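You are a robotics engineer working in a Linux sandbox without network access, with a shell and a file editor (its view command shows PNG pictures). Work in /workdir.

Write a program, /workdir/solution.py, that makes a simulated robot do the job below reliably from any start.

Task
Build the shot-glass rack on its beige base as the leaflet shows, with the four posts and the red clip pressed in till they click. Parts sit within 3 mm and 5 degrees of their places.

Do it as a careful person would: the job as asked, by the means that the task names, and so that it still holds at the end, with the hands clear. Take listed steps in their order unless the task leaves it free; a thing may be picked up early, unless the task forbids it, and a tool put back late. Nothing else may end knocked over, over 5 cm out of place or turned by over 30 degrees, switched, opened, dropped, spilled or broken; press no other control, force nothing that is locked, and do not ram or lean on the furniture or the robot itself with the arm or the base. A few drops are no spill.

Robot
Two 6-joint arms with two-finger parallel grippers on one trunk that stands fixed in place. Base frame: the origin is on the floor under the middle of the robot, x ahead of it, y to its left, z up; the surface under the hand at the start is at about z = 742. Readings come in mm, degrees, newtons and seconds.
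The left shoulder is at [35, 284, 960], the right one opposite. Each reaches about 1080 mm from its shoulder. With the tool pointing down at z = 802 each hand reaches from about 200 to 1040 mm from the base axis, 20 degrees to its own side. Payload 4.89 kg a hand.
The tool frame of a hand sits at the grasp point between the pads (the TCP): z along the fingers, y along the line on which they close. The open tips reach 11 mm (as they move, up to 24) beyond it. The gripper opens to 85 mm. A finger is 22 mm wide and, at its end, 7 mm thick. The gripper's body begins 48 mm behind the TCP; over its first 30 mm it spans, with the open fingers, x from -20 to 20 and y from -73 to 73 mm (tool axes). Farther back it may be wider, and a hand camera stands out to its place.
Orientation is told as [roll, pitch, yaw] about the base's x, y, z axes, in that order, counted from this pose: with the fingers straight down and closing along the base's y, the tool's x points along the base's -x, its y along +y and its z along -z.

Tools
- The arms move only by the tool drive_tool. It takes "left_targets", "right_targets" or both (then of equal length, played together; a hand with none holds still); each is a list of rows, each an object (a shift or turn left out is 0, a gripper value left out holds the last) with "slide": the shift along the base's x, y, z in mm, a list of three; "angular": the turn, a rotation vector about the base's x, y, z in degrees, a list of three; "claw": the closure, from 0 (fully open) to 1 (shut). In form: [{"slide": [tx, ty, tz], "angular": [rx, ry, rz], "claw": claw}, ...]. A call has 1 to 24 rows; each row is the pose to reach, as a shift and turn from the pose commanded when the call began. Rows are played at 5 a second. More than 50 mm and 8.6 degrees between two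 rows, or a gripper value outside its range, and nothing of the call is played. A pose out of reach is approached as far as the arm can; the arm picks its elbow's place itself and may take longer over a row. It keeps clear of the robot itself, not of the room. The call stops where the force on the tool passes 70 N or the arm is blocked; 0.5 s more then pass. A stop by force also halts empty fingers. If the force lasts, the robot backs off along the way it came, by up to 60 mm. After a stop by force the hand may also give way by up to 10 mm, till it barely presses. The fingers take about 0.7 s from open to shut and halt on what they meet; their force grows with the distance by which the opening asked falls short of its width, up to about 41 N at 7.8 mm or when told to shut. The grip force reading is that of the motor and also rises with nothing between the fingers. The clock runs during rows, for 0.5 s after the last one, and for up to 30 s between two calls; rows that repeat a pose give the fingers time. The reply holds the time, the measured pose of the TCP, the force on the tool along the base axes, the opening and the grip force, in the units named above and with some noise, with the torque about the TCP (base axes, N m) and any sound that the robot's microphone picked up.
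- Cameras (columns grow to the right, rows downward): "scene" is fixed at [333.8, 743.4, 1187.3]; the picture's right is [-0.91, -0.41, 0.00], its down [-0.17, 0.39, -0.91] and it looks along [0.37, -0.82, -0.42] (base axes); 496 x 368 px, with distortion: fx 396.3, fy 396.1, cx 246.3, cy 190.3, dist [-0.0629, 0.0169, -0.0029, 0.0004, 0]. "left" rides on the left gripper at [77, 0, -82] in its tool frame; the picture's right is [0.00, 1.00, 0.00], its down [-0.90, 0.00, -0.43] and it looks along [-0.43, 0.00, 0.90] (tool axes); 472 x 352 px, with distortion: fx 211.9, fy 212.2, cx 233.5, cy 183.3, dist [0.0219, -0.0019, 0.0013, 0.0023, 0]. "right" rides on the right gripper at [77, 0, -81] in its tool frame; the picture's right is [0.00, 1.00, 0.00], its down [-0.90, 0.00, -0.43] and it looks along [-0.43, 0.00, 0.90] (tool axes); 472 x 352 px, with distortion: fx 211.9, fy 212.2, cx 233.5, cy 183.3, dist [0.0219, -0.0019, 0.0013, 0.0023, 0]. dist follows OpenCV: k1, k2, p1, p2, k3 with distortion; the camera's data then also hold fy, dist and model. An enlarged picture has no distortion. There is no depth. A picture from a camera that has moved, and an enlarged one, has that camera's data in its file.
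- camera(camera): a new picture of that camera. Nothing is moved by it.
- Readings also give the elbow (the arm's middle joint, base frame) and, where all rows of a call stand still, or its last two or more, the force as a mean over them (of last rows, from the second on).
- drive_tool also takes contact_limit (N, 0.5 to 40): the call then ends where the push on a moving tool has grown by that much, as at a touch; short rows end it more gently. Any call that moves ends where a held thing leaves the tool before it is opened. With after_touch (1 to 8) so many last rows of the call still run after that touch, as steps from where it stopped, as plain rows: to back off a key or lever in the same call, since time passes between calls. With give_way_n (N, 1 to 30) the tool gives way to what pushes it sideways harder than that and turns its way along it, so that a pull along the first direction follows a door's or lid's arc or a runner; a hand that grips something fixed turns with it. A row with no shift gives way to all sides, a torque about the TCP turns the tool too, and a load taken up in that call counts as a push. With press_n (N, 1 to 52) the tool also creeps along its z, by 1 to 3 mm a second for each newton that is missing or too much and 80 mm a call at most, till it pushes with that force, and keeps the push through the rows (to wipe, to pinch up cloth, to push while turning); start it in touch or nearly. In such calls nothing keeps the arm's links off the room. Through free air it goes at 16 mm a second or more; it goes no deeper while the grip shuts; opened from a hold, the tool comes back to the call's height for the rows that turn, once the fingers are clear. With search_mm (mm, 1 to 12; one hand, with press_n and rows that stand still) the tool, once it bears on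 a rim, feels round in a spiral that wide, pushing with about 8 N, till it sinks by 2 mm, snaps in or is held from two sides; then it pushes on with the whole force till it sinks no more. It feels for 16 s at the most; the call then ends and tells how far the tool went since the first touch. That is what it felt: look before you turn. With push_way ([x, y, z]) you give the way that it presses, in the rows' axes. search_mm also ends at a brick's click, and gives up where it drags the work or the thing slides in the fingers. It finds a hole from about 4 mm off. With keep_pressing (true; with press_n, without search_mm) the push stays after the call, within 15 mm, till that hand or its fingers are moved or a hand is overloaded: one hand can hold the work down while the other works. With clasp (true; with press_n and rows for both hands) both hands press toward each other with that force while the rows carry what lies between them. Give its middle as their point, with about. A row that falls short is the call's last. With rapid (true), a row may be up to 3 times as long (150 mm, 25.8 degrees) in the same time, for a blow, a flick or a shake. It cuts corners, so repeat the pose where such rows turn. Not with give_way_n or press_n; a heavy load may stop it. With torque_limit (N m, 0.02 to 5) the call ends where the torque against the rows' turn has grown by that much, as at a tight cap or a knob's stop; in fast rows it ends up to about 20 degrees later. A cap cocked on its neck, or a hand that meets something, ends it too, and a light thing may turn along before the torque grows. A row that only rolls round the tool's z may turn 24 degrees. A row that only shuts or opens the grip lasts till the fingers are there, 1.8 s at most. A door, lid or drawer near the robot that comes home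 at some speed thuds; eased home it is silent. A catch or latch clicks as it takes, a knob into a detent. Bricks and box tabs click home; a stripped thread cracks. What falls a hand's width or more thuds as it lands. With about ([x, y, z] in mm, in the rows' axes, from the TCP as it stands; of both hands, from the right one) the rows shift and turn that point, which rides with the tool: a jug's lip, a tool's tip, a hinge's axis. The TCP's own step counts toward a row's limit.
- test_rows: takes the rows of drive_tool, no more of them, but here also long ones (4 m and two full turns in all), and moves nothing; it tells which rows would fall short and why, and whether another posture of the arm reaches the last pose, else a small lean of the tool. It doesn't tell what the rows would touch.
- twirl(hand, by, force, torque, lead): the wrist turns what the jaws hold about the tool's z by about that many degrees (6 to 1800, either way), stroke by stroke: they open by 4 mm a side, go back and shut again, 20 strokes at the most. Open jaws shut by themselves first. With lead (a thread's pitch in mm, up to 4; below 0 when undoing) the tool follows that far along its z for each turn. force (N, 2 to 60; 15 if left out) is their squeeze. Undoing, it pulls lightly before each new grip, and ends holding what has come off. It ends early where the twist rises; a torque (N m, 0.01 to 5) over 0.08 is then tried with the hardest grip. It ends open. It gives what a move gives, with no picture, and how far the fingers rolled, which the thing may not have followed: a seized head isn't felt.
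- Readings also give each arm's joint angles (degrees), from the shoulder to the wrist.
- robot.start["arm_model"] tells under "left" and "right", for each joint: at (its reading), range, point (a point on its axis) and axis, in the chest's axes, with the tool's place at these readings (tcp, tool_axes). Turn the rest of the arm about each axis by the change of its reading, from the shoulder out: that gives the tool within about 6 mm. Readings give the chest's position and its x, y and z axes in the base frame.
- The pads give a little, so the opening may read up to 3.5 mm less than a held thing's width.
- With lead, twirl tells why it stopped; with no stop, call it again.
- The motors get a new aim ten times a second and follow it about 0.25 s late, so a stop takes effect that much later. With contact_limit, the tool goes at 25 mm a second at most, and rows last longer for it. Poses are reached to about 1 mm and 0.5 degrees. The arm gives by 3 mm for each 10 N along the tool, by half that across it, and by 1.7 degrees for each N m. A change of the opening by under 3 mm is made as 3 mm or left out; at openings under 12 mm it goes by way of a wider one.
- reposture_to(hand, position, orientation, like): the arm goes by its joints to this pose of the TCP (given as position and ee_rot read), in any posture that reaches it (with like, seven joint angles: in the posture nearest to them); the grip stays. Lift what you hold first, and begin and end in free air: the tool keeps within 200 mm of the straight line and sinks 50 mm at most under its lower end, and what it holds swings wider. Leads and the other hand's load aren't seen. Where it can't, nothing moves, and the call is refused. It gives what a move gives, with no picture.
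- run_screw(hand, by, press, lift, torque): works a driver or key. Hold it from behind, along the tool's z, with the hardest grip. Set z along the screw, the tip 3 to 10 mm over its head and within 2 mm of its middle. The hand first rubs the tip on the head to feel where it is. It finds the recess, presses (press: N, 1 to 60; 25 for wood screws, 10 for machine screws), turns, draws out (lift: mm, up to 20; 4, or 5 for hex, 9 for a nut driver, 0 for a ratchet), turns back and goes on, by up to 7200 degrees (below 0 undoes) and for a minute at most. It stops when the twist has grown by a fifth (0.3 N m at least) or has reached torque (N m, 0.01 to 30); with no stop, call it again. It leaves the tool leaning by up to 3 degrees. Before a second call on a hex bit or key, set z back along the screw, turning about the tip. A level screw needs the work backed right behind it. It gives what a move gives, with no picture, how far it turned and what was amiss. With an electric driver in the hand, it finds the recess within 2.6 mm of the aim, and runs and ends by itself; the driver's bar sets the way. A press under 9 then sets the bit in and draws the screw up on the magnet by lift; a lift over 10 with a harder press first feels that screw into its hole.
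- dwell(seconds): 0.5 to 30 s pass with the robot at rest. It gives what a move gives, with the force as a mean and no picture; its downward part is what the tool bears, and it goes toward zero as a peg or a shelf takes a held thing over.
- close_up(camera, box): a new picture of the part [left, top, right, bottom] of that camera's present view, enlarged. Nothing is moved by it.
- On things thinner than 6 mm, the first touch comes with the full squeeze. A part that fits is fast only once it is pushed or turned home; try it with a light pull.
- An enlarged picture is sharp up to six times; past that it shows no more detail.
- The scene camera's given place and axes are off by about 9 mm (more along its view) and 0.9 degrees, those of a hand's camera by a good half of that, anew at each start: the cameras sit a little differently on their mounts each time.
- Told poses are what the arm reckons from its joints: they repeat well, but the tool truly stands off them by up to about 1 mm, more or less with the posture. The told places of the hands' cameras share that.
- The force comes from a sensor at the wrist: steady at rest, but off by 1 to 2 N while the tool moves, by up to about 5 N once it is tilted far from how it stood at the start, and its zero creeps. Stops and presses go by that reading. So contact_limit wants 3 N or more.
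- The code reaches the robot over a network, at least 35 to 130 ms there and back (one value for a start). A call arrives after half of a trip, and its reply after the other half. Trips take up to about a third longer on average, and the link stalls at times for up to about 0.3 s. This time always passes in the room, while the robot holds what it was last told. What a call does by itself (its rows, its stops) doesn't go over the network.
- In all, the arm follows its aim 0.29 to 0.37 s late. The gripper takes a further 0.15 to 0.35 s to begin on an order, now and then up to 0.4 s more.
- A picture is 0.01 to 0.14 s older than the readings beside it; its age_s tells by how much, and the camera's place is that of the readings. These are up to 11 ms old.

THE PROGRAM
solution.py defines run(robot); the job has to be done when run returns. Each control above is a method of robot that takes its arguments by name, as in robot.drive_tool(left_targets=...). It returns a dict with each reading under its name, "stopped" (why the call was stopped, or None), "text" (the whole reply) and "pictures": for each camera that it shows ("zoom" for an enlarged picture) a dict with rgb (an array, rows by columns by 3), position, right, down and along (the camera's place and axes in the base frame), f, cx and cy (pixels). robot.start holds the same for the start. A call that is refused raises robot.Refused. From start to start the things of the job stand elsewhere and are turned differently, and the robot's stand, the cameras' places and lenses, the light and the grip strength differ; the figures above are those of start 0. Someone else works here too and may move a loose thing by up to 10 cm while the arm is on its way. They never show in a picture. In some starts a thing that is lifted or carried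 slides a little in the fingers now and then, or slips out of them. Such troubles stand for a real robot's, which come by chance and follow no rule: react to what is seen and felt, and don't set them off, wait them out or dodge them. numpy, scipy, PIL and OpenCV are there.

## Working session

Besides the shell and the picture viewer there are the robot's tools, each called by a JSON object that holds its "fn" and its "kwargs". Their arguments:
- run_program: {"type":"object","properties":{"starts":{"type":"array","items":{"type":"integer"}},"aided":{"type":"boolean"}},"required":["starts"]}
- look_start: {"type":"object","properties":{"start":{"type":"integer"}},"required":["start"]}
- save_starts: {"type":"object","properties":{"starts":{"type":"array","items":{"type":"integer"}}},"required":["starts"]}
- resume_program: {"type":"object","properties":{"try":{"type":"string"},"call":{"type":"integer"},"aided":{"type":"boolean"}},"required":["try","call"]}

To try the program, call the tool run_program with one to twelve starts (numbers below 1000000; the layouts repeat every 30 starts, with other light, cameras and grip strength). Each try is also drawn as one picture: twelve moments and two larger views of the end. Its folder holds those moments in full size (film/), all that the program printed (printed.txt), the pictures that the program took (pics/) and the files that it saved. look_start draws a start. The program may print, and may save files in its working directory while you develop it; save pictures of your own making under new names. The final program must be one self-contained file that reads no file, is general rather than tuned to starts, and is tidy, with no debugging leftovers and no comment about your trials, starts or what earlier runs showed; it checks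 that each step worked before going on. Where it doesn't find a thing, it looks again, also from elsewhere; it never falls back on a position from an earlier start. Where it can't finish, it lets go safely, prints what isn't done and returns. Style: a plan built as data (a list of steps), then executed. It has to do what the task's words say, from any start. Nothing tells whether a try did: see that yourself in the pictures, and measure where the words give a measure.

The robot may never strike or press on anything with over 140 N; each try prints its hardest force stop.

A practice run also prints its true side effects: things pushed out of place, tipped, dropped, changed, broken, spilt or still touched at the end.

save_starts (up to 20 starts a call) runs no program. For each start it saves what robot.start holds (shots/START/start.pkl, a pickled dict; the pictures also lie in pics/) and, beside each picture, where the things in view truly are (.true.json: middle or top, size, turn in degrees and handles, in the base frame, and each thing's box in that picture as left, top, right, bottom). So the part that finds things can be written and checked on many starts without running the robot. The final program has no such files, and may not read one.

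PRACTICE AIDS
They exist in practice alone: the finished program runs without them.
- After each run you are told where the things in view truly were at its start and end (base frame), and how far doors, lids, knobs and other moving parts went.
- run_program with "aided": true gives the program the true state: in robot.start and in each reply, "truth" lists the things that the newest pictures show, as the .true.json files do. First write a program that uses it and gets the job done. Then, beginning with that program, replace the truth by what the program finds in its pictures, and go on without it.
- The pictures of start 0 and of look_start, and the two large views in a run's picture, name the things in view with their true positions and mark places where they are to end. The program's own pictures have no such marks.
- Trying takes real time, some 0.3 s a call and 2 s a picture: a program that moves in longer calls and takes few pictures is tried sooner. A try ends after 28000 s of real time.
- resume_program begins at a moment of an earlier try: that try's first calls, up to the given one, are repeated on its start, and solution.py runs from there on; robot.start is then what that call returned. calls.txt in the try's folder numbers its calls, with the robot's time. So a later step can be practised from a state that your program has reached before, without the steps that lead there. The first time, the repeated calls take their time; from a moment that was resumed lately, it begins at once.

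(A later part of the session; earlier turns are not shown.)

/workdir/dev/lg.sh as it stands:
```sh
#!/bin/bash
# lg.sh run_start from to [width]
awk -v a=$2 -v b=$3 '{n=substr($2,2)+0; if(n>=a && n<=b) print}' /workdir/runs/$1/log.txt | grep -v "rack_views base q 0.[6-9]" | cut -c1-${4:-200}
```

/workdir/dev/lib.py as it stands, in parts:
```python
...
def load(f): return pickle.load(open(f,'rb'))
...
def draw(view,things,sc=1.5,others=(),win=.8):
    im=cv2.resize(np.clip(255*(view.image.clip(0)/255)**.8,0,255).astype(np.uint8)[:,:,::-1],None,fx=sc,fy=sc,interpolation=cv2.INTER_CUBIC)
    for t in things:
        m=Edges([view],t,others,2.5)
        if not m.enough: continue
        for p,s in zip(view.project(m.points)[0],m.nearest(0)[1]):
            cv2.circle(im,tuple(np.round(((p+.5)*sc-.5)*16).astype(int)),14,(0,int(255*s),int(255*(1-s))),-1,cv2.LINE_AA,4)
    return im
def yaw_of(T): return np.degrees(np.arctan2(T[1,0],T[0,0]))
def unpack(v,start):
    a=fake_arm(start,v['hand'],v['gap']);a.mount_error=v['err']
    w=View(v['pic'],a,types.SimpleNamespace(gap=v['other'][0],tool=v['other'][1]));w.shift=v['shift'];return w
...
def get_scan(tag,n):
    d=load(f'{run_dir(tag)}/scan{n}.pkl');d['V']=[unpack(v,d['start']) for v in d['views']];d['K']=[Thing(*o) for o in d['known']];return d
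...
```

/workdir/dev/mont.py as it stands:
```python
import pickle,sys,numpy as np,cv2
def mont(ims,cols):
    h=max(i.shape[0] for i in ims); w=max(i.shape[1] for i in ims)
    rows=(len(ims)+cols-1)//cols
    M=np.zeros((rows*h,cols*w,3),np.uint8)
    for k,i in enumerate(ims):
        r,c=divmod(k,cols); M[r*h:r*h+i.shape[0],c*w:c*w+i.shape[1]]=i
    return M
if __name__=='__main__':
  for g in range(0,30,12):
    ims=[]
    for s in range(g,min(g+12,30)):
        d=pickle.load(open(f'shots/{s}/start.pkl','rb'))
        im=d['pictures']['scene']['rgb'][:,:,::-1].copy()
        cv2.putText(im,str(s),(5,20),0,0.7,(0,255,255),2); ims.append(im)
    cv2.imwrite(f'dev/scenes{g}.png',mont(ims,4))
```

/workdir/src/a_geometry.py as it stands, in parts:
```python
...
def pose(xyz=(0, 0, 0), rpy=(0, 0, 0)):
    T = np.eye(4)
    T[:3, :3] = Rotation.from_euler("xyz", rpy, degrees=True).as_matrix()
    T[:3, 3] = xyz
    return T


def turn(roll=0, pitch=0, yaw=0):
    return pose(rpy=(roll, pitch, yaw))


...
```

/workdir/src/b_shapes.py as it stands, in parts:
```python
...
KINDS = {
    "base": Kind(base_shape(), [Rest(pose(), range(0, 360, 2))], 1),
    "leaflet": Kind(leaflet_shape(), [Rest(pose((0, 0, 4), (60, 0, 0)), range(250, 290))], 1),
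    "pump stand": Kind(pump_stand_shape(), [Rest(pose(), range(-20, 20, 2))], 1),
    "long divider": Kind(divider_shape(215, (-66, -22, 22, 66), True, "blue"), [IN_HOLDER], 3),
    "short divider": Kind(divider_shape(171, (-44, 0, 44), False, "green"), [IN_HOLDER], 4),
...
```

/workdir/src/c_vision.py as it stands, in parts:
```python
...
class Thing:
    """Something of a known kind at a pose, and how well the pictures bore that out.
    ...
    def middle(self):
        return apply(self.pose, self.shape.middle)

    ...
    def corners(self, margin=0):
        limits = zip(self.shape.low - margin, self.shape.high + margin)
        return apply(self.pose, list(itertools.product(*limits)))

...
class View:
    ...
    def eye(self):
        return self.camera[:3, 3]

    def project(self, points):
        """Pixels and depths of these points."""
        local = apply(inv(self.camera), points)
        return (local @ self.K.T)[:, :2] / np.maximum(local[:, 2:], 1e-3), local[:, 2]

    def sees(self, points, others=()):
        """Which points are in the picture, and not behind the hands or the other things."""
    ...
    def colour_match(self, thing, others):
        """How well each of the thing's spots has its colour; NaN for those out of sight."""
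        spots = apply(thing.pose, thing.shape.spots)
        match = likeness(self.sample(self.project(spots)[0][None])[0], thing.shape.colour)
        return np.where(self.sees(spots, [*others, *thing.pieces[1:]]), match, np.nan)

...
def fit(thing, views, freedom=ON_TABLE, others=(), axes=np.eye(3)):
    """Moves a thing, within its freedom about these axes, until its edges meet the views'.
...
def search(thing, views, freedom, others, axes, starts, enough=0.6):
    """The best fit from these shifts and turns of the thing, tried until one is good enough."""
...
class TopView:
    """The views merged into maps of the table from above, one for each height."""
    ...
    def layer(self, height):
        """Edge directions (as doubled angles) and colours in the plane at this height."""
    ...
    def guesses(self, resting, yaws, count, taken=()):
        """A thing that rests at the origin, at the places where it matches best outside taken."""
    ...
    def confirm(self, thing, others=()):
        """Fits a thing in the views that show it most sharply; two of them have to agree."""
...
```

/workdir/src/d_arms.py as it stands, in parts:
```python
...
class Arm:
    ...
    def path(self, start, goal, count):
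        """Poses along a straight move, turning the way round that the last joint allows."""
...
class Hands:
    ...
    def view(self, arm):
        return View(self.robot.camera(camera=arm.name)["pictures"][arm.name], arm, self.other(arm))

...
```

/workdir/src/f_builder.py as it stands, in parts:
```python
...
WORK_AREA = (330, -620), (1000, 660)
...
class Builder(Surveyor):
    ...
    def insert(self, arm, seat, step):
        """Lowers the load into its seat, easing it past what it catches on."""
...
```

View /tmp/a.png

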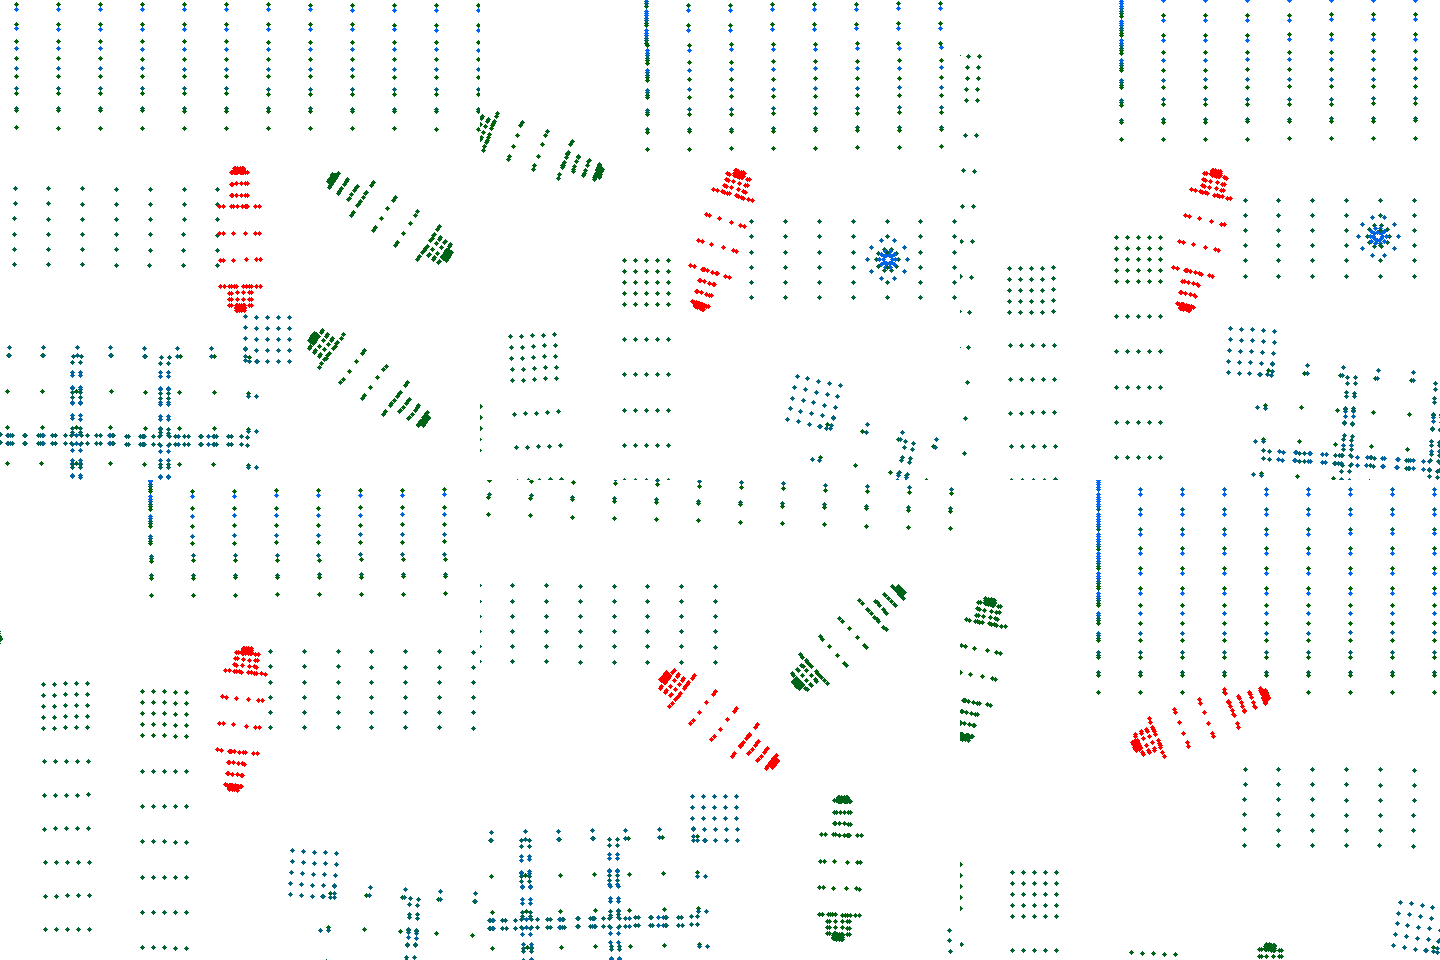

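```bash
cd /workdir && cat >> dev/lib.py <<'E'
def grid(ims,cols=2,size=(708,528),out='/tmp/a.png'):
    ims=[cv2.resize(i,size) for i in ims];ims+=[ims[0]*0]*(-len(ims)%cols)
    cv2.imwrite(out,np.vstack([np.hstack(ims[k:k+cols]) for k in range(0,len(ims),cols)]))
E
python3 - <<'E'
import sys; sys.path.insert(0,'dev')
from lib import *
d=get_scan('014_start15',1)
V=d['V'];K=d['K']
grid([draw(V[k],K,1.5) for k in (0,1,4,5)])
E
```

```text
(no output)
```

View /tmp/a.png

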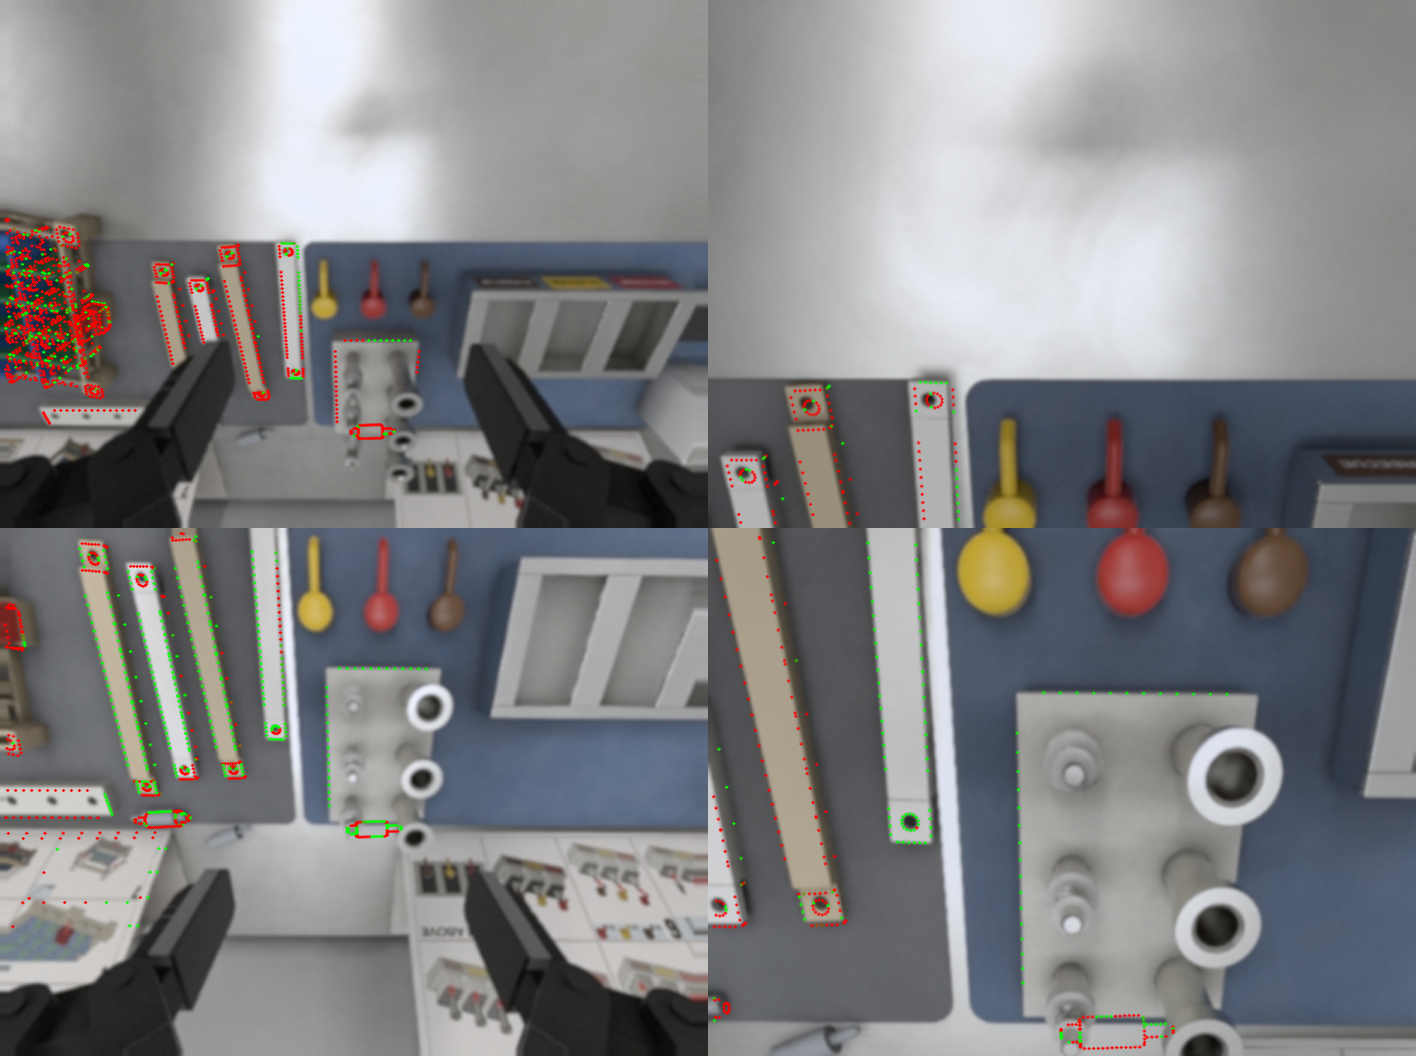

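```bash
cd /workdir && python3 - <<'E'
import sys; sys.path.insert(0,'dev')
from lib import *
ims=[]
for tag in ['014_start15','014_start2','014_start17','014_start10','013_start14','013_start4']:
    d=get_scan(tag,0);V=d['V'];K=d['K']
    top=TopView(V,741,(450,-660),(850,660));im=np.clip(top.layer(0)[...,2:].astype(np.float32),0,255).astype(np.uint8)[...,::-1].copy()
    o=top.origin-top.BORDER*2
    for k in K:
        c=((k.corners()[:,:2]-o)/2).astype(np.int32);cv2.polylines(im,[cv2.convexHull(c)],True,(0,0,255),1)
    im=np.ascontiguousarray(im.transpose(1,0,2)[::-1,::-1])[:340];ims.append(im)
    print(tag,[(k.kind,k.pose[:2,3].round(),round(yaw_of(k.pose))) for k in K if k.kind in('leaflet','pump stand')])
grid(ims,2,(900,340))
E
```

```text
014_start15 [('leaflet', array([842.,  19.]), -91), ('pump stand', array([727., 501.]), -1)]
014_start2 [('leaflet', array([803., 133.]), -90), ('pump stand', array([676., 607.]), 0)]
014_start17 [('leaflet', array([792., 121.]), -90), ('pump stand', array([676., 605.]), 0)]
014_start10 [('leaflet', array([843.,  22.]), -90), ('pump stand', array([725., 506.]), 0)]
013_start14 [('leaflet', array([800., 110.]), -89), ('pump stand', array([ 727., -581.]), 0)]
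013_start4 [('leaflet', array([894.,  68.]), -90), ('pump stand', array([774., 556.]), -1)]
```

View /tmp/a.png

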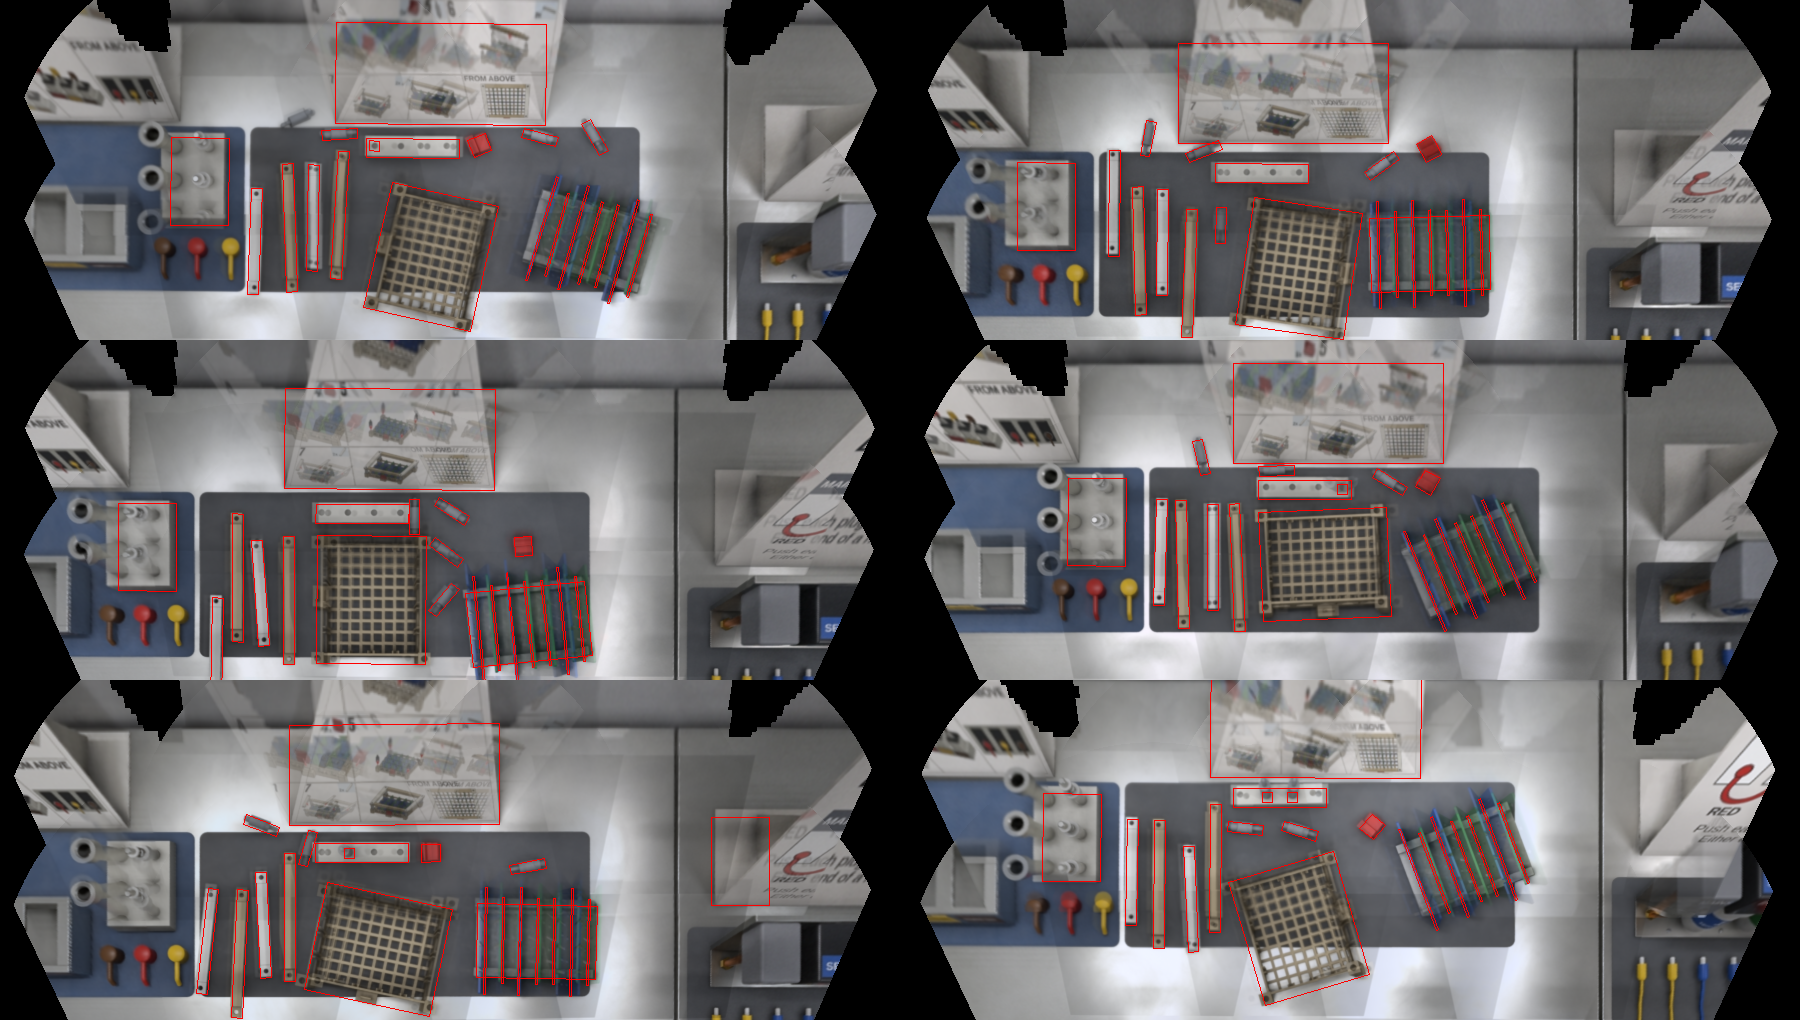

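```bash
cd /workdir && python3 - <<'E'
import sys; sys.path.insert(0,'dev')
from lib import *
d=get_scan('014_start15',0);V=d['V'];K=d['K'];tb=K[0].pose[2,3]
top=TopView(V,tb,*WORK_AREA)
r=KINDS['post'].rests[0]
G=top.guesses(Thing('post',r.pose),r.yaws,16,K[:2])
for g in G: 
    c=top.confirm(g);print(g.middle.round(),round(g.quality,2),round(yaw_of(g.pose)),'->',c.middle.round(),round(c.quality,2))
T=pose((849,308,750),(0,0,23))@turn(pitch=-90)@pose((0,0,-35.5))
t=Thing('post',T)
def merit(view): return view.sees(t.corners()).mean() ** 2 * view.f / norm(view.eye - t.middle) ** 2
vs=sorted(V,key=merit)[-4:];ims=[]
for v in vs:
    f=fit(t,[v]);print(V.index(v),v.eye.round(),v.f,f.quality,f.middle,v.colour_match(f,[]))
    im=draw(v,[f],4);p=(v.project([t.middle])[0][0]*4).astype(int);im=cv2.copyMakeBorder(im,200,200,200,200,0);ims.append(im[p[1]+50:p[1]+350,p[0]:p[0]+400])
grid(ims,2,(600,450))
E
```

```text
[820. 220. 750.] 0.56 0 -> [821. 220. 750.] 0.66
[ 815. -181.  750.] 0.56 168 -> [ 815. -180.  750.] 0.73
[986. 654. 750.] 0.55 0 -> [992. 653. 750.] 0.27
[ 815. -288.  750.] 0.52 -60 -> [ 815. -289.  750.] 0.81
[990. 649. 750.] 0.45 174 -> [993. 647. 750.] 0.19
[796. 456. 750.] 0.44 -90 -> [795. 458. 750.] 0.31
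[514. 364. 750.] 0.43 180 -> [514. 363. 750.] 0.34
[542. 390. 750.] 0.43 -90 -> [545. 387. 750.] 0.3
[676. 388. 750.] 0.42 90 -> [676. 386. 750.] 0.31
[596. 648. 750.] 0.42 90 -> [597. 650. 750.] 0.27
[736. 272. 750.] 0.41 -90 -> [739. 274. 750.] 0.29
[899. 595. 750.] 0.4 -78 -> [897. 596. 750.] 0.2
[788. 127. 750.] 0.39 -174 -> [782. 127. 750.] 0.26
[514. 342. 750.] 0.39 0 -> [514. 343. 750.] 0.28
[525. 388. 750.] 0.39 96 -> [525. 389. 750.] 0.26
[688. 386. 750.] 0.39 -90 -> [693. 390. 750.] 0.4
8 [ 712.  130. 1121.] 211.9 0.19047619047619047 [843.49 310.82 750.  ] [0.97 0.87 0.98]
4 [ 712.  389. 1121.] 211.9 0.23872062138148717 [855.11 311.1  750.  ] [0.99 0.98 0.89]
9 [ 712.  129. 1121.] 445.5 0.19731325369614822 [848.01 313.22 750.  ] [1.   0.87 0.89]
5 [ 712.  389. 1121.] 445.3 0.24951230911981492 [849.73 312.36 750.  ] [0.98 0.91 0.88]
```

View /tmp/a.png

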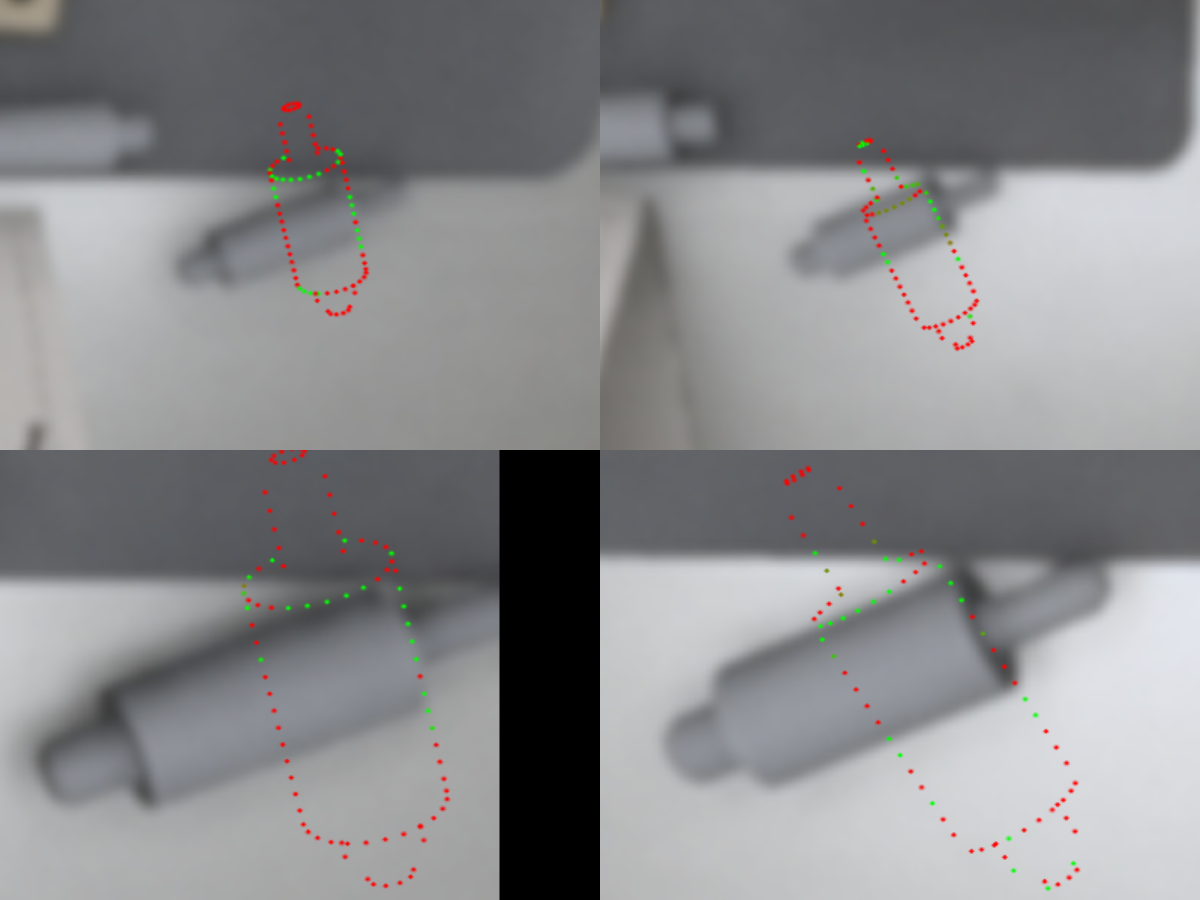

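```bash
cd /workdir && cat runs/01[34]_*/log.txt | grep -E "fit[0-9]+ pick" | python3 -c "
import sys,re,collections
D=collections.defaultdict(list)
for l in sys.stdin:
    m=re.search(r'pick (.*) q ([\d.]+)',l);D[m[1]].append(float(m[2]))
for k,v in D.items(): print(k,len(v),sorted(v)[:16])
"; dev/lg.sh 014_start11 265 400 260 | grep -v "^.*base \[" | cut -c1-230
```

```text
long divider 49 [0.42, 0.42, 0.69, 0.71, 0.71, 0.71, 0.77, 0.78, 0.78, 0.81, 0.81, 0.81, 0.82, 0.82, 0.83, 0.83]
short divider 77 [0.4, 0.41, 0.41, 0.42, 0.42, 0.42, 0.42, 0.5, 0.58, 0.59, 0.59, 0.65, 0.67, 0.67, 0.71, 0.71]
clip 15 [0.54, 0.56, 0.58, 0.59, 0.61, 0.62, 0.62, 0.66, 0.73, 0.77, 0.78, 0.78, 0.79, 0.86, 0.9]
post 88 [0.08, 0.31, 0.31, 0.32, 0.34, 0.36, 0.37, 0.37, 0.38, 0.38, 0.4, 0.42, 0.42, 0.44, 0.51, 0.58]
long rail 33 [0.64, 0.67, 0.7, 0.72, 0.73, 0.74, 0.74, 0.74, 0.75, 0.75, 0.76, 0.77, 0.78, 0.78, 0.79, 0.8]
short rail 30 [0.69, 0.8, 0.82, 0.88, 0.9, 0.9, 0.93, 0.93, 0.93, 0.93, 0.93, 0.94, 0.94, 0.95, 0.95, 0.95]
  460 #267   fit054 pick short divider q 0.83 [-2.4 -0.7  0.   0.   0.   0.7]
  464 #269     R {'contact_limit': 5}  gap 20.20 F [-0.2, 0.4, 1.2] z 801.50 
  466 #270     R {} 1.00 gap 4.00 F [-0.4, 0.6, 1.2] z 801.50 
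  467 #271 place  short divider
  470 #273     R {}  gap 0.00 F [-0.9, -0.2, 0.5] z 880.40 stopped in row 5 (right hand): the held thing left the tool; the commanded pose is now the measured one
  470 #273 TROUBLE the short divider slipped out of the jaws
  476 #276 survey short divider
  486 #296 find_lost
  532 #304 lost short divider True [ 594.6 -136.5  755.1] 0.82 [0.1 1.  0. ] [([592.0, -136.0, 756.0], 90, 2.0)]
  532 #304   route short divider [ 594.6 -136.5  755.1] 0.82 10.5 right13 w50 open62 > left0
  532 #304 pick short divider 
  553 #308   fit055 pick short divider q 0.87 [ 0.3 -0.2 -0.  -0.  -0.   0. ]
  558 #310     R {'contact_limit': 5}  gap 62.30 F [-0.6, 1.0, 0.7] z 767.00 
  560 #311     R {} 1.00 gap 0.00 F [0.6, 4.8, 16.7] z 775.10 
  560 #311 TROUBLE the jaws did not close on the short divider
  571 #318 survey short divider
  582 #338 find_lost
  628 #346 lost short divider True [ 597.7 -165.2  755.4] 0.89 [ 0.1  1.  -0. ] [([596.0, -165.0, 756.0], 91, 5.0)]
  628 #346   route short divider [ 597.7 -165.2  755.4] 0.89 11.3 right13 w50 open62 > left0
  628 #346 pick short divider 
  648 #350   fit056 pick short divider q 0.88 [ 0.5 -0.7 -0.  -0.  -0.  -0. ]
  653 #352     R {'contact_limit': 5}  gap 62.30 F [0.5, 1.1, 1.0] z 769.70 
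  656 #353     R {} 1.00 gap 0.00 F [-0.8, 3.6, 14.4] z 775.30 
  656 #353 TROUBLE the jaws did not close on the short divider
  668 #360 survey short divider
  677 #380 find_lost
  724 #388 lost short divider True [ 600.6 -190.2  754.4] 0.80 [0.1 1.  0.1] [([599.0, -190.0, 755.0], 86, 5.0)]
  724 #388   route short divider [ 600.6 -190.2  754.4] 0.80 17.9 right9 w50 open62 > left0
  724 #388 pick short divider 
  742 #392   fit057 pick short divider q 0.87 [ 0.2 -0.2  0.  -0.   0.  -0.1]
  747 #394     R {'contact_limit': 5}  gap 61.90 F [-0.6, 1.5, 1.8] z 777.10 stopped in row 12 (right hand): touch
  747 #394 TROUBLE the fingers met something on their way to the short divider
  757 #400 survey short divider
```

```bash
cd /workdir && ls runs/014_start11/*.pkl && python3 - <<'E'
import sys; sys.path.insert(0,'dev')
from lib import *
ims=[]
for n in (2,5):
    d=load(f'runs/014_start11/lost{n}.pkl');V=[unpack(v,d['start']) for v in d['views']]
    print([t for t in d['truth'] if 'short div' in t['name'] and t['centre'][2]<772])
    t=Thing(*d['lost']);print(t.middle,t.pose[:3,:3])
    for v in V:
        im=draw(v,[t],3);p=(v.project([t.middle])[0][0]*3).astype(int);im=cv2.copyMakeBorder(im,400,400,400,400,0);ims.append(im[p[1]+100:p[1]+700,p[0]+100:p[0]+700])
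grid(ims,3,(560,560))
E
```

```text
runs/014_start11/lost0.pkl
runs/014_start11/lost1.pkl
runs/014_start11/lost10.pkl
runs/014_start11/lost2.pkl
runs/014_start11/lost3.pkl
runs/014_start11/lost4.pkl
runs/014_start11/lost5.pkl
runs/014_start11/lost6.pkl
runs/014_start11/lost7.pkl
runs/014_start11/lost8.pkl
runs/014_start11/lost9.pkl
runs/014_start11/scan0.pkl
runs/014_start11/scan1.pkl
runs/014_start11/scan10.pkl
runs/014_start11/scan11.pkl
runs/014_start11/scan2.pkl
runs/014_start11/scan3.pkl
runs/014_start11/scan4.pkl
runs/014_start11/scan5.pkl
runs/014_start11/scan6.pkl
runs/014_start11/scan7.pkl
runs/014_start11/scan8.pkl
runs/014_start11/scan9.pkl
[{'name': 'short divider', 'centre': [592.0, -136.0, 756.0], 'size': [171.0, 4.0, 50.0], 'yaw': 2.0, 'tilt': 90, 'foot_top_z': [741.0, 770.0]}]
[ 594.56 -136.46  755.1 ] [[-0.99  0.14 -0.04]
 [-0.04  0.    1.  ]
 [ 0.14  0.99  0.  ]]
[{'name': 'short divider', 'centre': [599.0, -190.0, 755.0], 'size': [171.0, 4.0, 50.0], 'yaw': 5.0, 'tilt': 86, 'foot_top_z': [741.0, 769.0]}]
[ 600.61 -190.22  754.37] [[-0.99  0.12 -0.09]
 [-0.09 -0.05  0.99]
 [ 0.12  0.99  0.06]]
```

View /tmp/a.png

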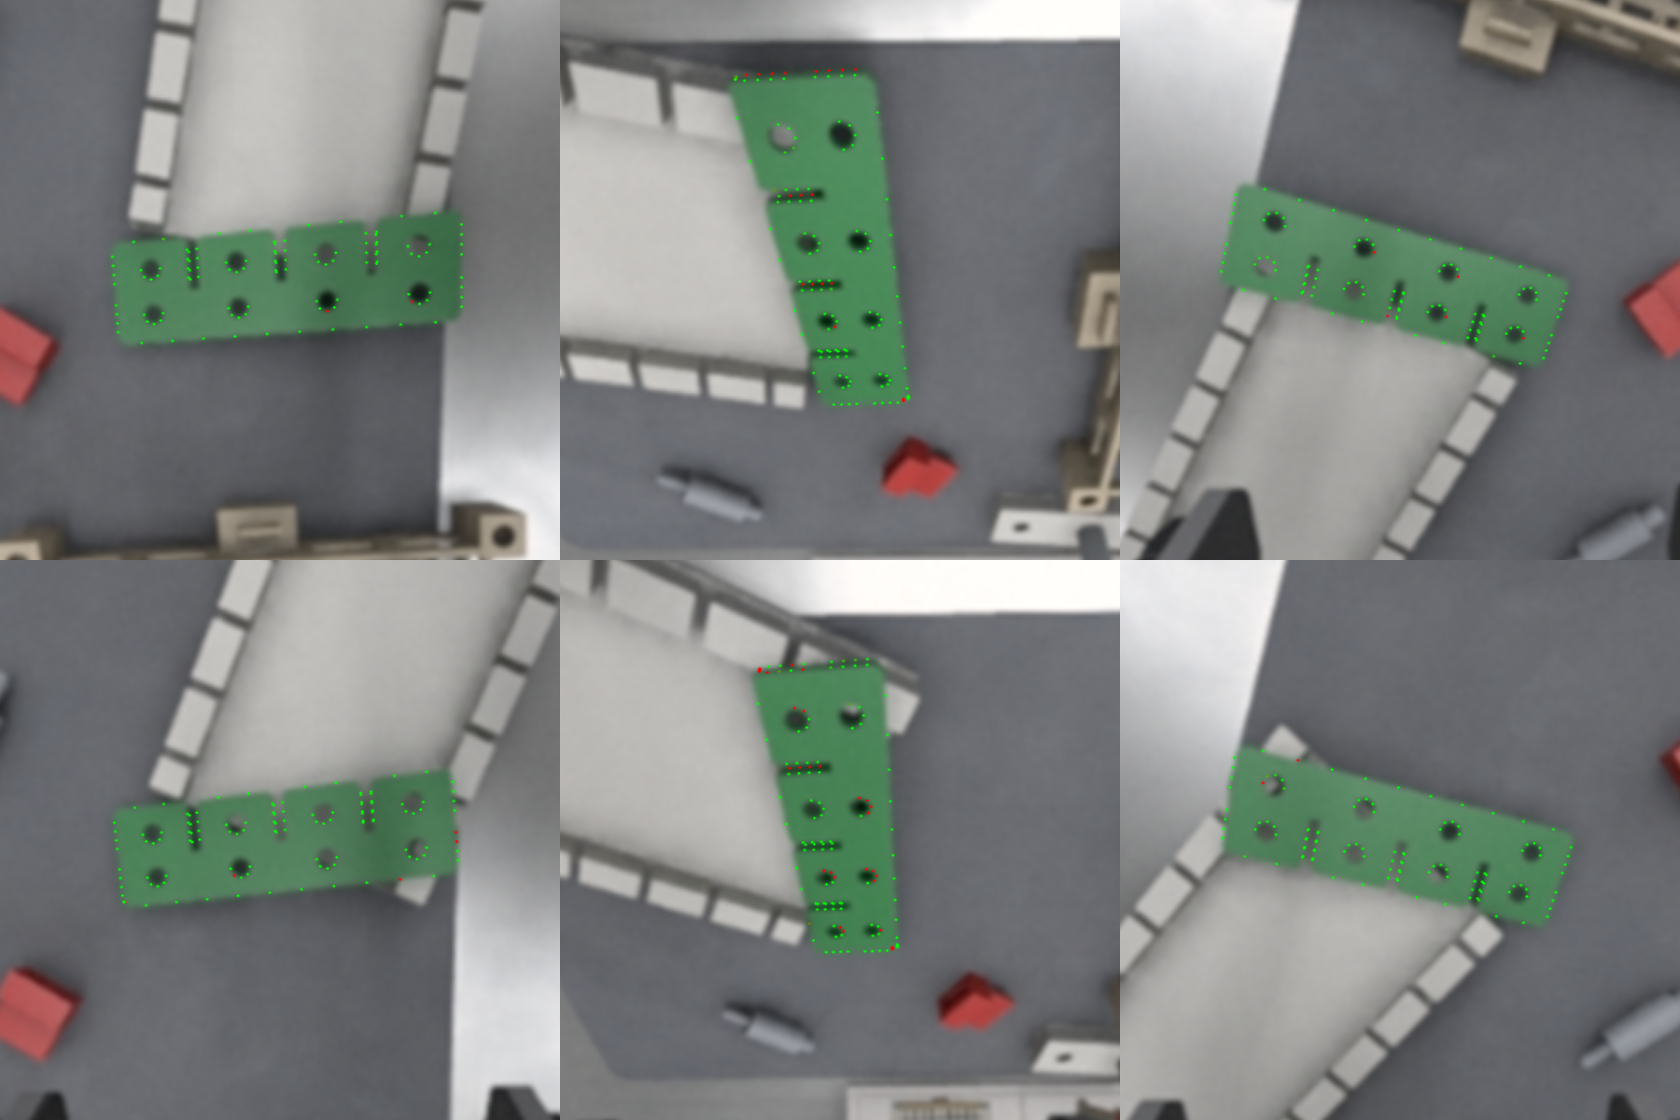

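```bash
cd /workdir && grep -E "fit[0-9]+ pick .* q 0.[0-5]" runs/01[34]_*/log.txt | sed 's/runs.//; s/.log.txt//' | cut -c1-120; for s in 10 17 18 2 19; do echo == $s; grep -E -A3 " drag" runs/014_start$s/log.txt | cut -c1-140;  done
```

```text
013_start12:  225 #131   fit029 pick short divider q 0.42 [-0.2  0.6 -0.  -0.   0.   0. ]
013_start12:  302 #171   fit030 pick short divider q 0.41 [-1.1  1.5 -0.  -0.  -0.   0.6]
013_start12:  339 #193   fit037 pick short divider q 0.41 [ 2.9  0.7 -0.  -0.  -0.  -0. ]
013_start12:  456 #255   fit045 pick short divider q 0.40 [ 0.1  0.5 -0.  -0.   0.   0. ]
013_start12:  495 #277   fit052 pick clip q 0.58 [-1.1 -0.3  0.  -0.   0.  -1.6]
013_start12:  709 #400   fit084 pick post q 0.44 [-1.8  0.7 -0.   0.  -0.   0.1]
013_start14:  118 #66   fit008 pick long divider q 0.42 [ 0.7 -0.4  0.   0.   0.   0.2]
013_start14:  192 #110   fit022 pick short divider q 0.59 [ 1.4 -0.9  0.   0.   0.   0.2]
013_start14:  299 #176   fit043 pick short divider q 0.59 [-0.1 -0.9  0.   0.   0.   0.2]
013_start16:  328 #199   fit050 pick clip q 0.59 [0.6 0.7 0.  0.  0.  0.6]
013_start19:  176 #109   fit022 pick short divider q 0.58 [ 0.6 -0.1 -0.   0.  -0.   0. ]
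013_start4:  178 #109   fit022 pick short divider q 0.50 [-0.1 -0.1 -0.   0.  -0.  -0.5]
013_start4:  463 #288   fit072 pick post q 0.08 [-26.9   2.8   0.   -0.    0.    0.1]
013_start8:  184 #109   fit022 pick short divider q 0.42 [-0.3  0.   0.  -0.  -0.  -0. ]
013_start8:  256 #153   fit036 pick short divider q 0.42 [ 0.  -0.  -0.  -0.  -0.  -0.1]
013_start8:  407 #237   fit051 pick clip q 0.54 [-1.5 -0.1 -0.  -0.   0.   0. ]
014_start10:   85 #43   fit001 pick long divider q 0.42 [ 2.4 -0.3  0.   0.   0.   0.3]
014_start10:  705 #373   fit081 pick post q 0.34 [ 1.9 13.7 -0.  -0.  -0.  -4.7]
014_start10:  787 #414   fit082 pick post q 0.38 [-27.4   3.7   0.    0.    0.    0. ]
014_start15:  225 #131   fit029 pick short divider q 0.42 [-1.1  1.   0.  -0.   0.  -0.2]
014_start15:  409 #243   fit061 pick post q 0.36 [-22.4  -2.5  -0.    0.    0.    0. ]
014_start15:  504 #284   fit062 pick post q 0.58 [-2.   2.1  0.  -0.  -0.  -0.5]
014_start15:  822 #432   fit089 pick post q 0.38 [20.2 -2.9 -0.  -0.   0.   0. ]
014_start15:  911 #472   fit090 pick post q 0.51 [-10.5  -0.7   0.    0.   -0.   10.6]
014_start15: 1012 #515   fit091 pick post q 0.37 [15.2 -3.7  0.   0.  -0.   3.1]
014_start15: 1086 #556   fit092 pick post q 0.31 [28.4 -4.  -0.   0.   0.  -0. ]
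014_start15: 1180 #597   fit093 pick post q 0.42 [-5.2 11.5 -0.  -0.  -0.  -1.2]
014_start15: 1262 #638   fit094 pick post q 0.37 [-25.5   7.7  -0.   -0.    0.    2. ]
014_start15: 1337 #680   fit095 pick post q 0.32 [29.4 -3.2 -0.   0.   0.  -0. ]
014_start15: 1430 #722   fit096 pick post q 0.31 [ 3.3  0.4 -0.  -0.  -0.  -1.5]
014_start18:  347 #203   fit053 pick clip q 0.56 [-0.6 -0.5  0.   0.  -0.  -0.1]
014_start2:  643 #353   fit077 pick post q 0.42 [-1.   1.3  0.   0.   0.  -6.4]
014_start2:  805 #431   fit078 pick post q 0.40 [24.5 -6.  -0.  -0.   0.  -0. ]
== 10
  596 #337 drag 
  633 #339     L {} 1.00 gap 0.00 F [-0.3, -1.2, -0.5] z 988.40 
  640 #342     L {'contact_limit': 3}  gap 0.00 F [-0.9, -0.2, 0.6] z 784.90 stopped in row 10 (left hand): touch
  644 #343     L {'press_n': 4}  gap 0.00 F [-1.2, 1.2, 2.7] z 779.70 
== 17
  395 #231 drag 
  430 #233     L {} 1.00 gap 0.00 F [0.0, 0.0, 0.8] z 874.00 
  438 #237     L {'contact_limit': 3}  gap 0.00 F [0.3, -0.1, 1.7] z 785.40 stopped in row 9 (left hand): touch
  443 #238     L {'press_n': 4}  gap 0.00 F [0.1, -0.2, 4.0] z 785.20 
--
  465 #263 drag 
  499 #265     L {} 1.00 gap 0.00 F [-0.2, 0.3, 0.9] z 1041.30 
  506 #268     L {'contact_limit': 3}  gap 0.00 F [0.8, 0.2, 1.0] z 779.10 
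  515 #273 survey post
== 18
  402 #236 drag 
  436 #238     L {} 1.00 gap 0.00 F [0.7, 0.7, 0.1] z 873.60 
  443 #242     L {'contact_limit': 3}  gap 0.00 F [-0.1, 0.6, 1.2] z 785.30 stopped in row 10 (left hand): touch
  448 #243     L {'press_n': 4}  gap 0.00 F [0.2, -0.5, 3.8] z 784.80 
== 2
  547 #317 drag 
  573 #319     L {} 1.00 gap 0.00 F [-0.4, -0.9, 0.1] z 917.40 
  580 #322     L {'contact_limit': 3}  gap 0.00 F [-0.7, -1.3, 0.9] z 783.70 stopped in row 11 (left hand): touch
  585 #323     L {'press_n': 4}  gap 0.00 F [0.4, -0.7, 4.6] z 783.60 
--
  712 #389 drag 
  722 #390     L {} 1.00 gap 0.00 F [-0.2, -0.8, 0.6] z 1100.10 
  729 #393     L {'contact_limit': 3}  gap 0.00 F [0.3, -1.1, 1.0] z 783.40 stopped in row 11 (left hand): touch
  734 #394     L {'press_n': 4}  gap 0.00 F [0.5, -0.4, 4.5] z 783.50 
--
  879 #468 drag 
  889 #469     L {} 1.00 gap 0.00 F [0.1, -0.7, -0.4] z 1099.60 
  896 #472     L {'contact_limit': 3}  gap 0.00 F [-0.5, -0.6, 1.2] z 785.50 stopped in row 10 (left hand): touch
  901 #473     L {'press_n': 4}  gap 0.00 F [0.7, -0.4, 2.9] z 785.00 
== 19
  456 #272 drag 
  488 #274     L {} 1.00 gap 0.00 F [0.1, 0.3, 0.0] z 874.20 
  495 #278     L {'contact_limit': 3}  gap 0.00 F [-0.2, 0.1, 1.4] z 785.10 stopped in row 10 (left hand): touch
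  500 #279     L {'press_n': 4}  gap 0.00 F [0.8, -0.4, 2.9] z 785.20 
```

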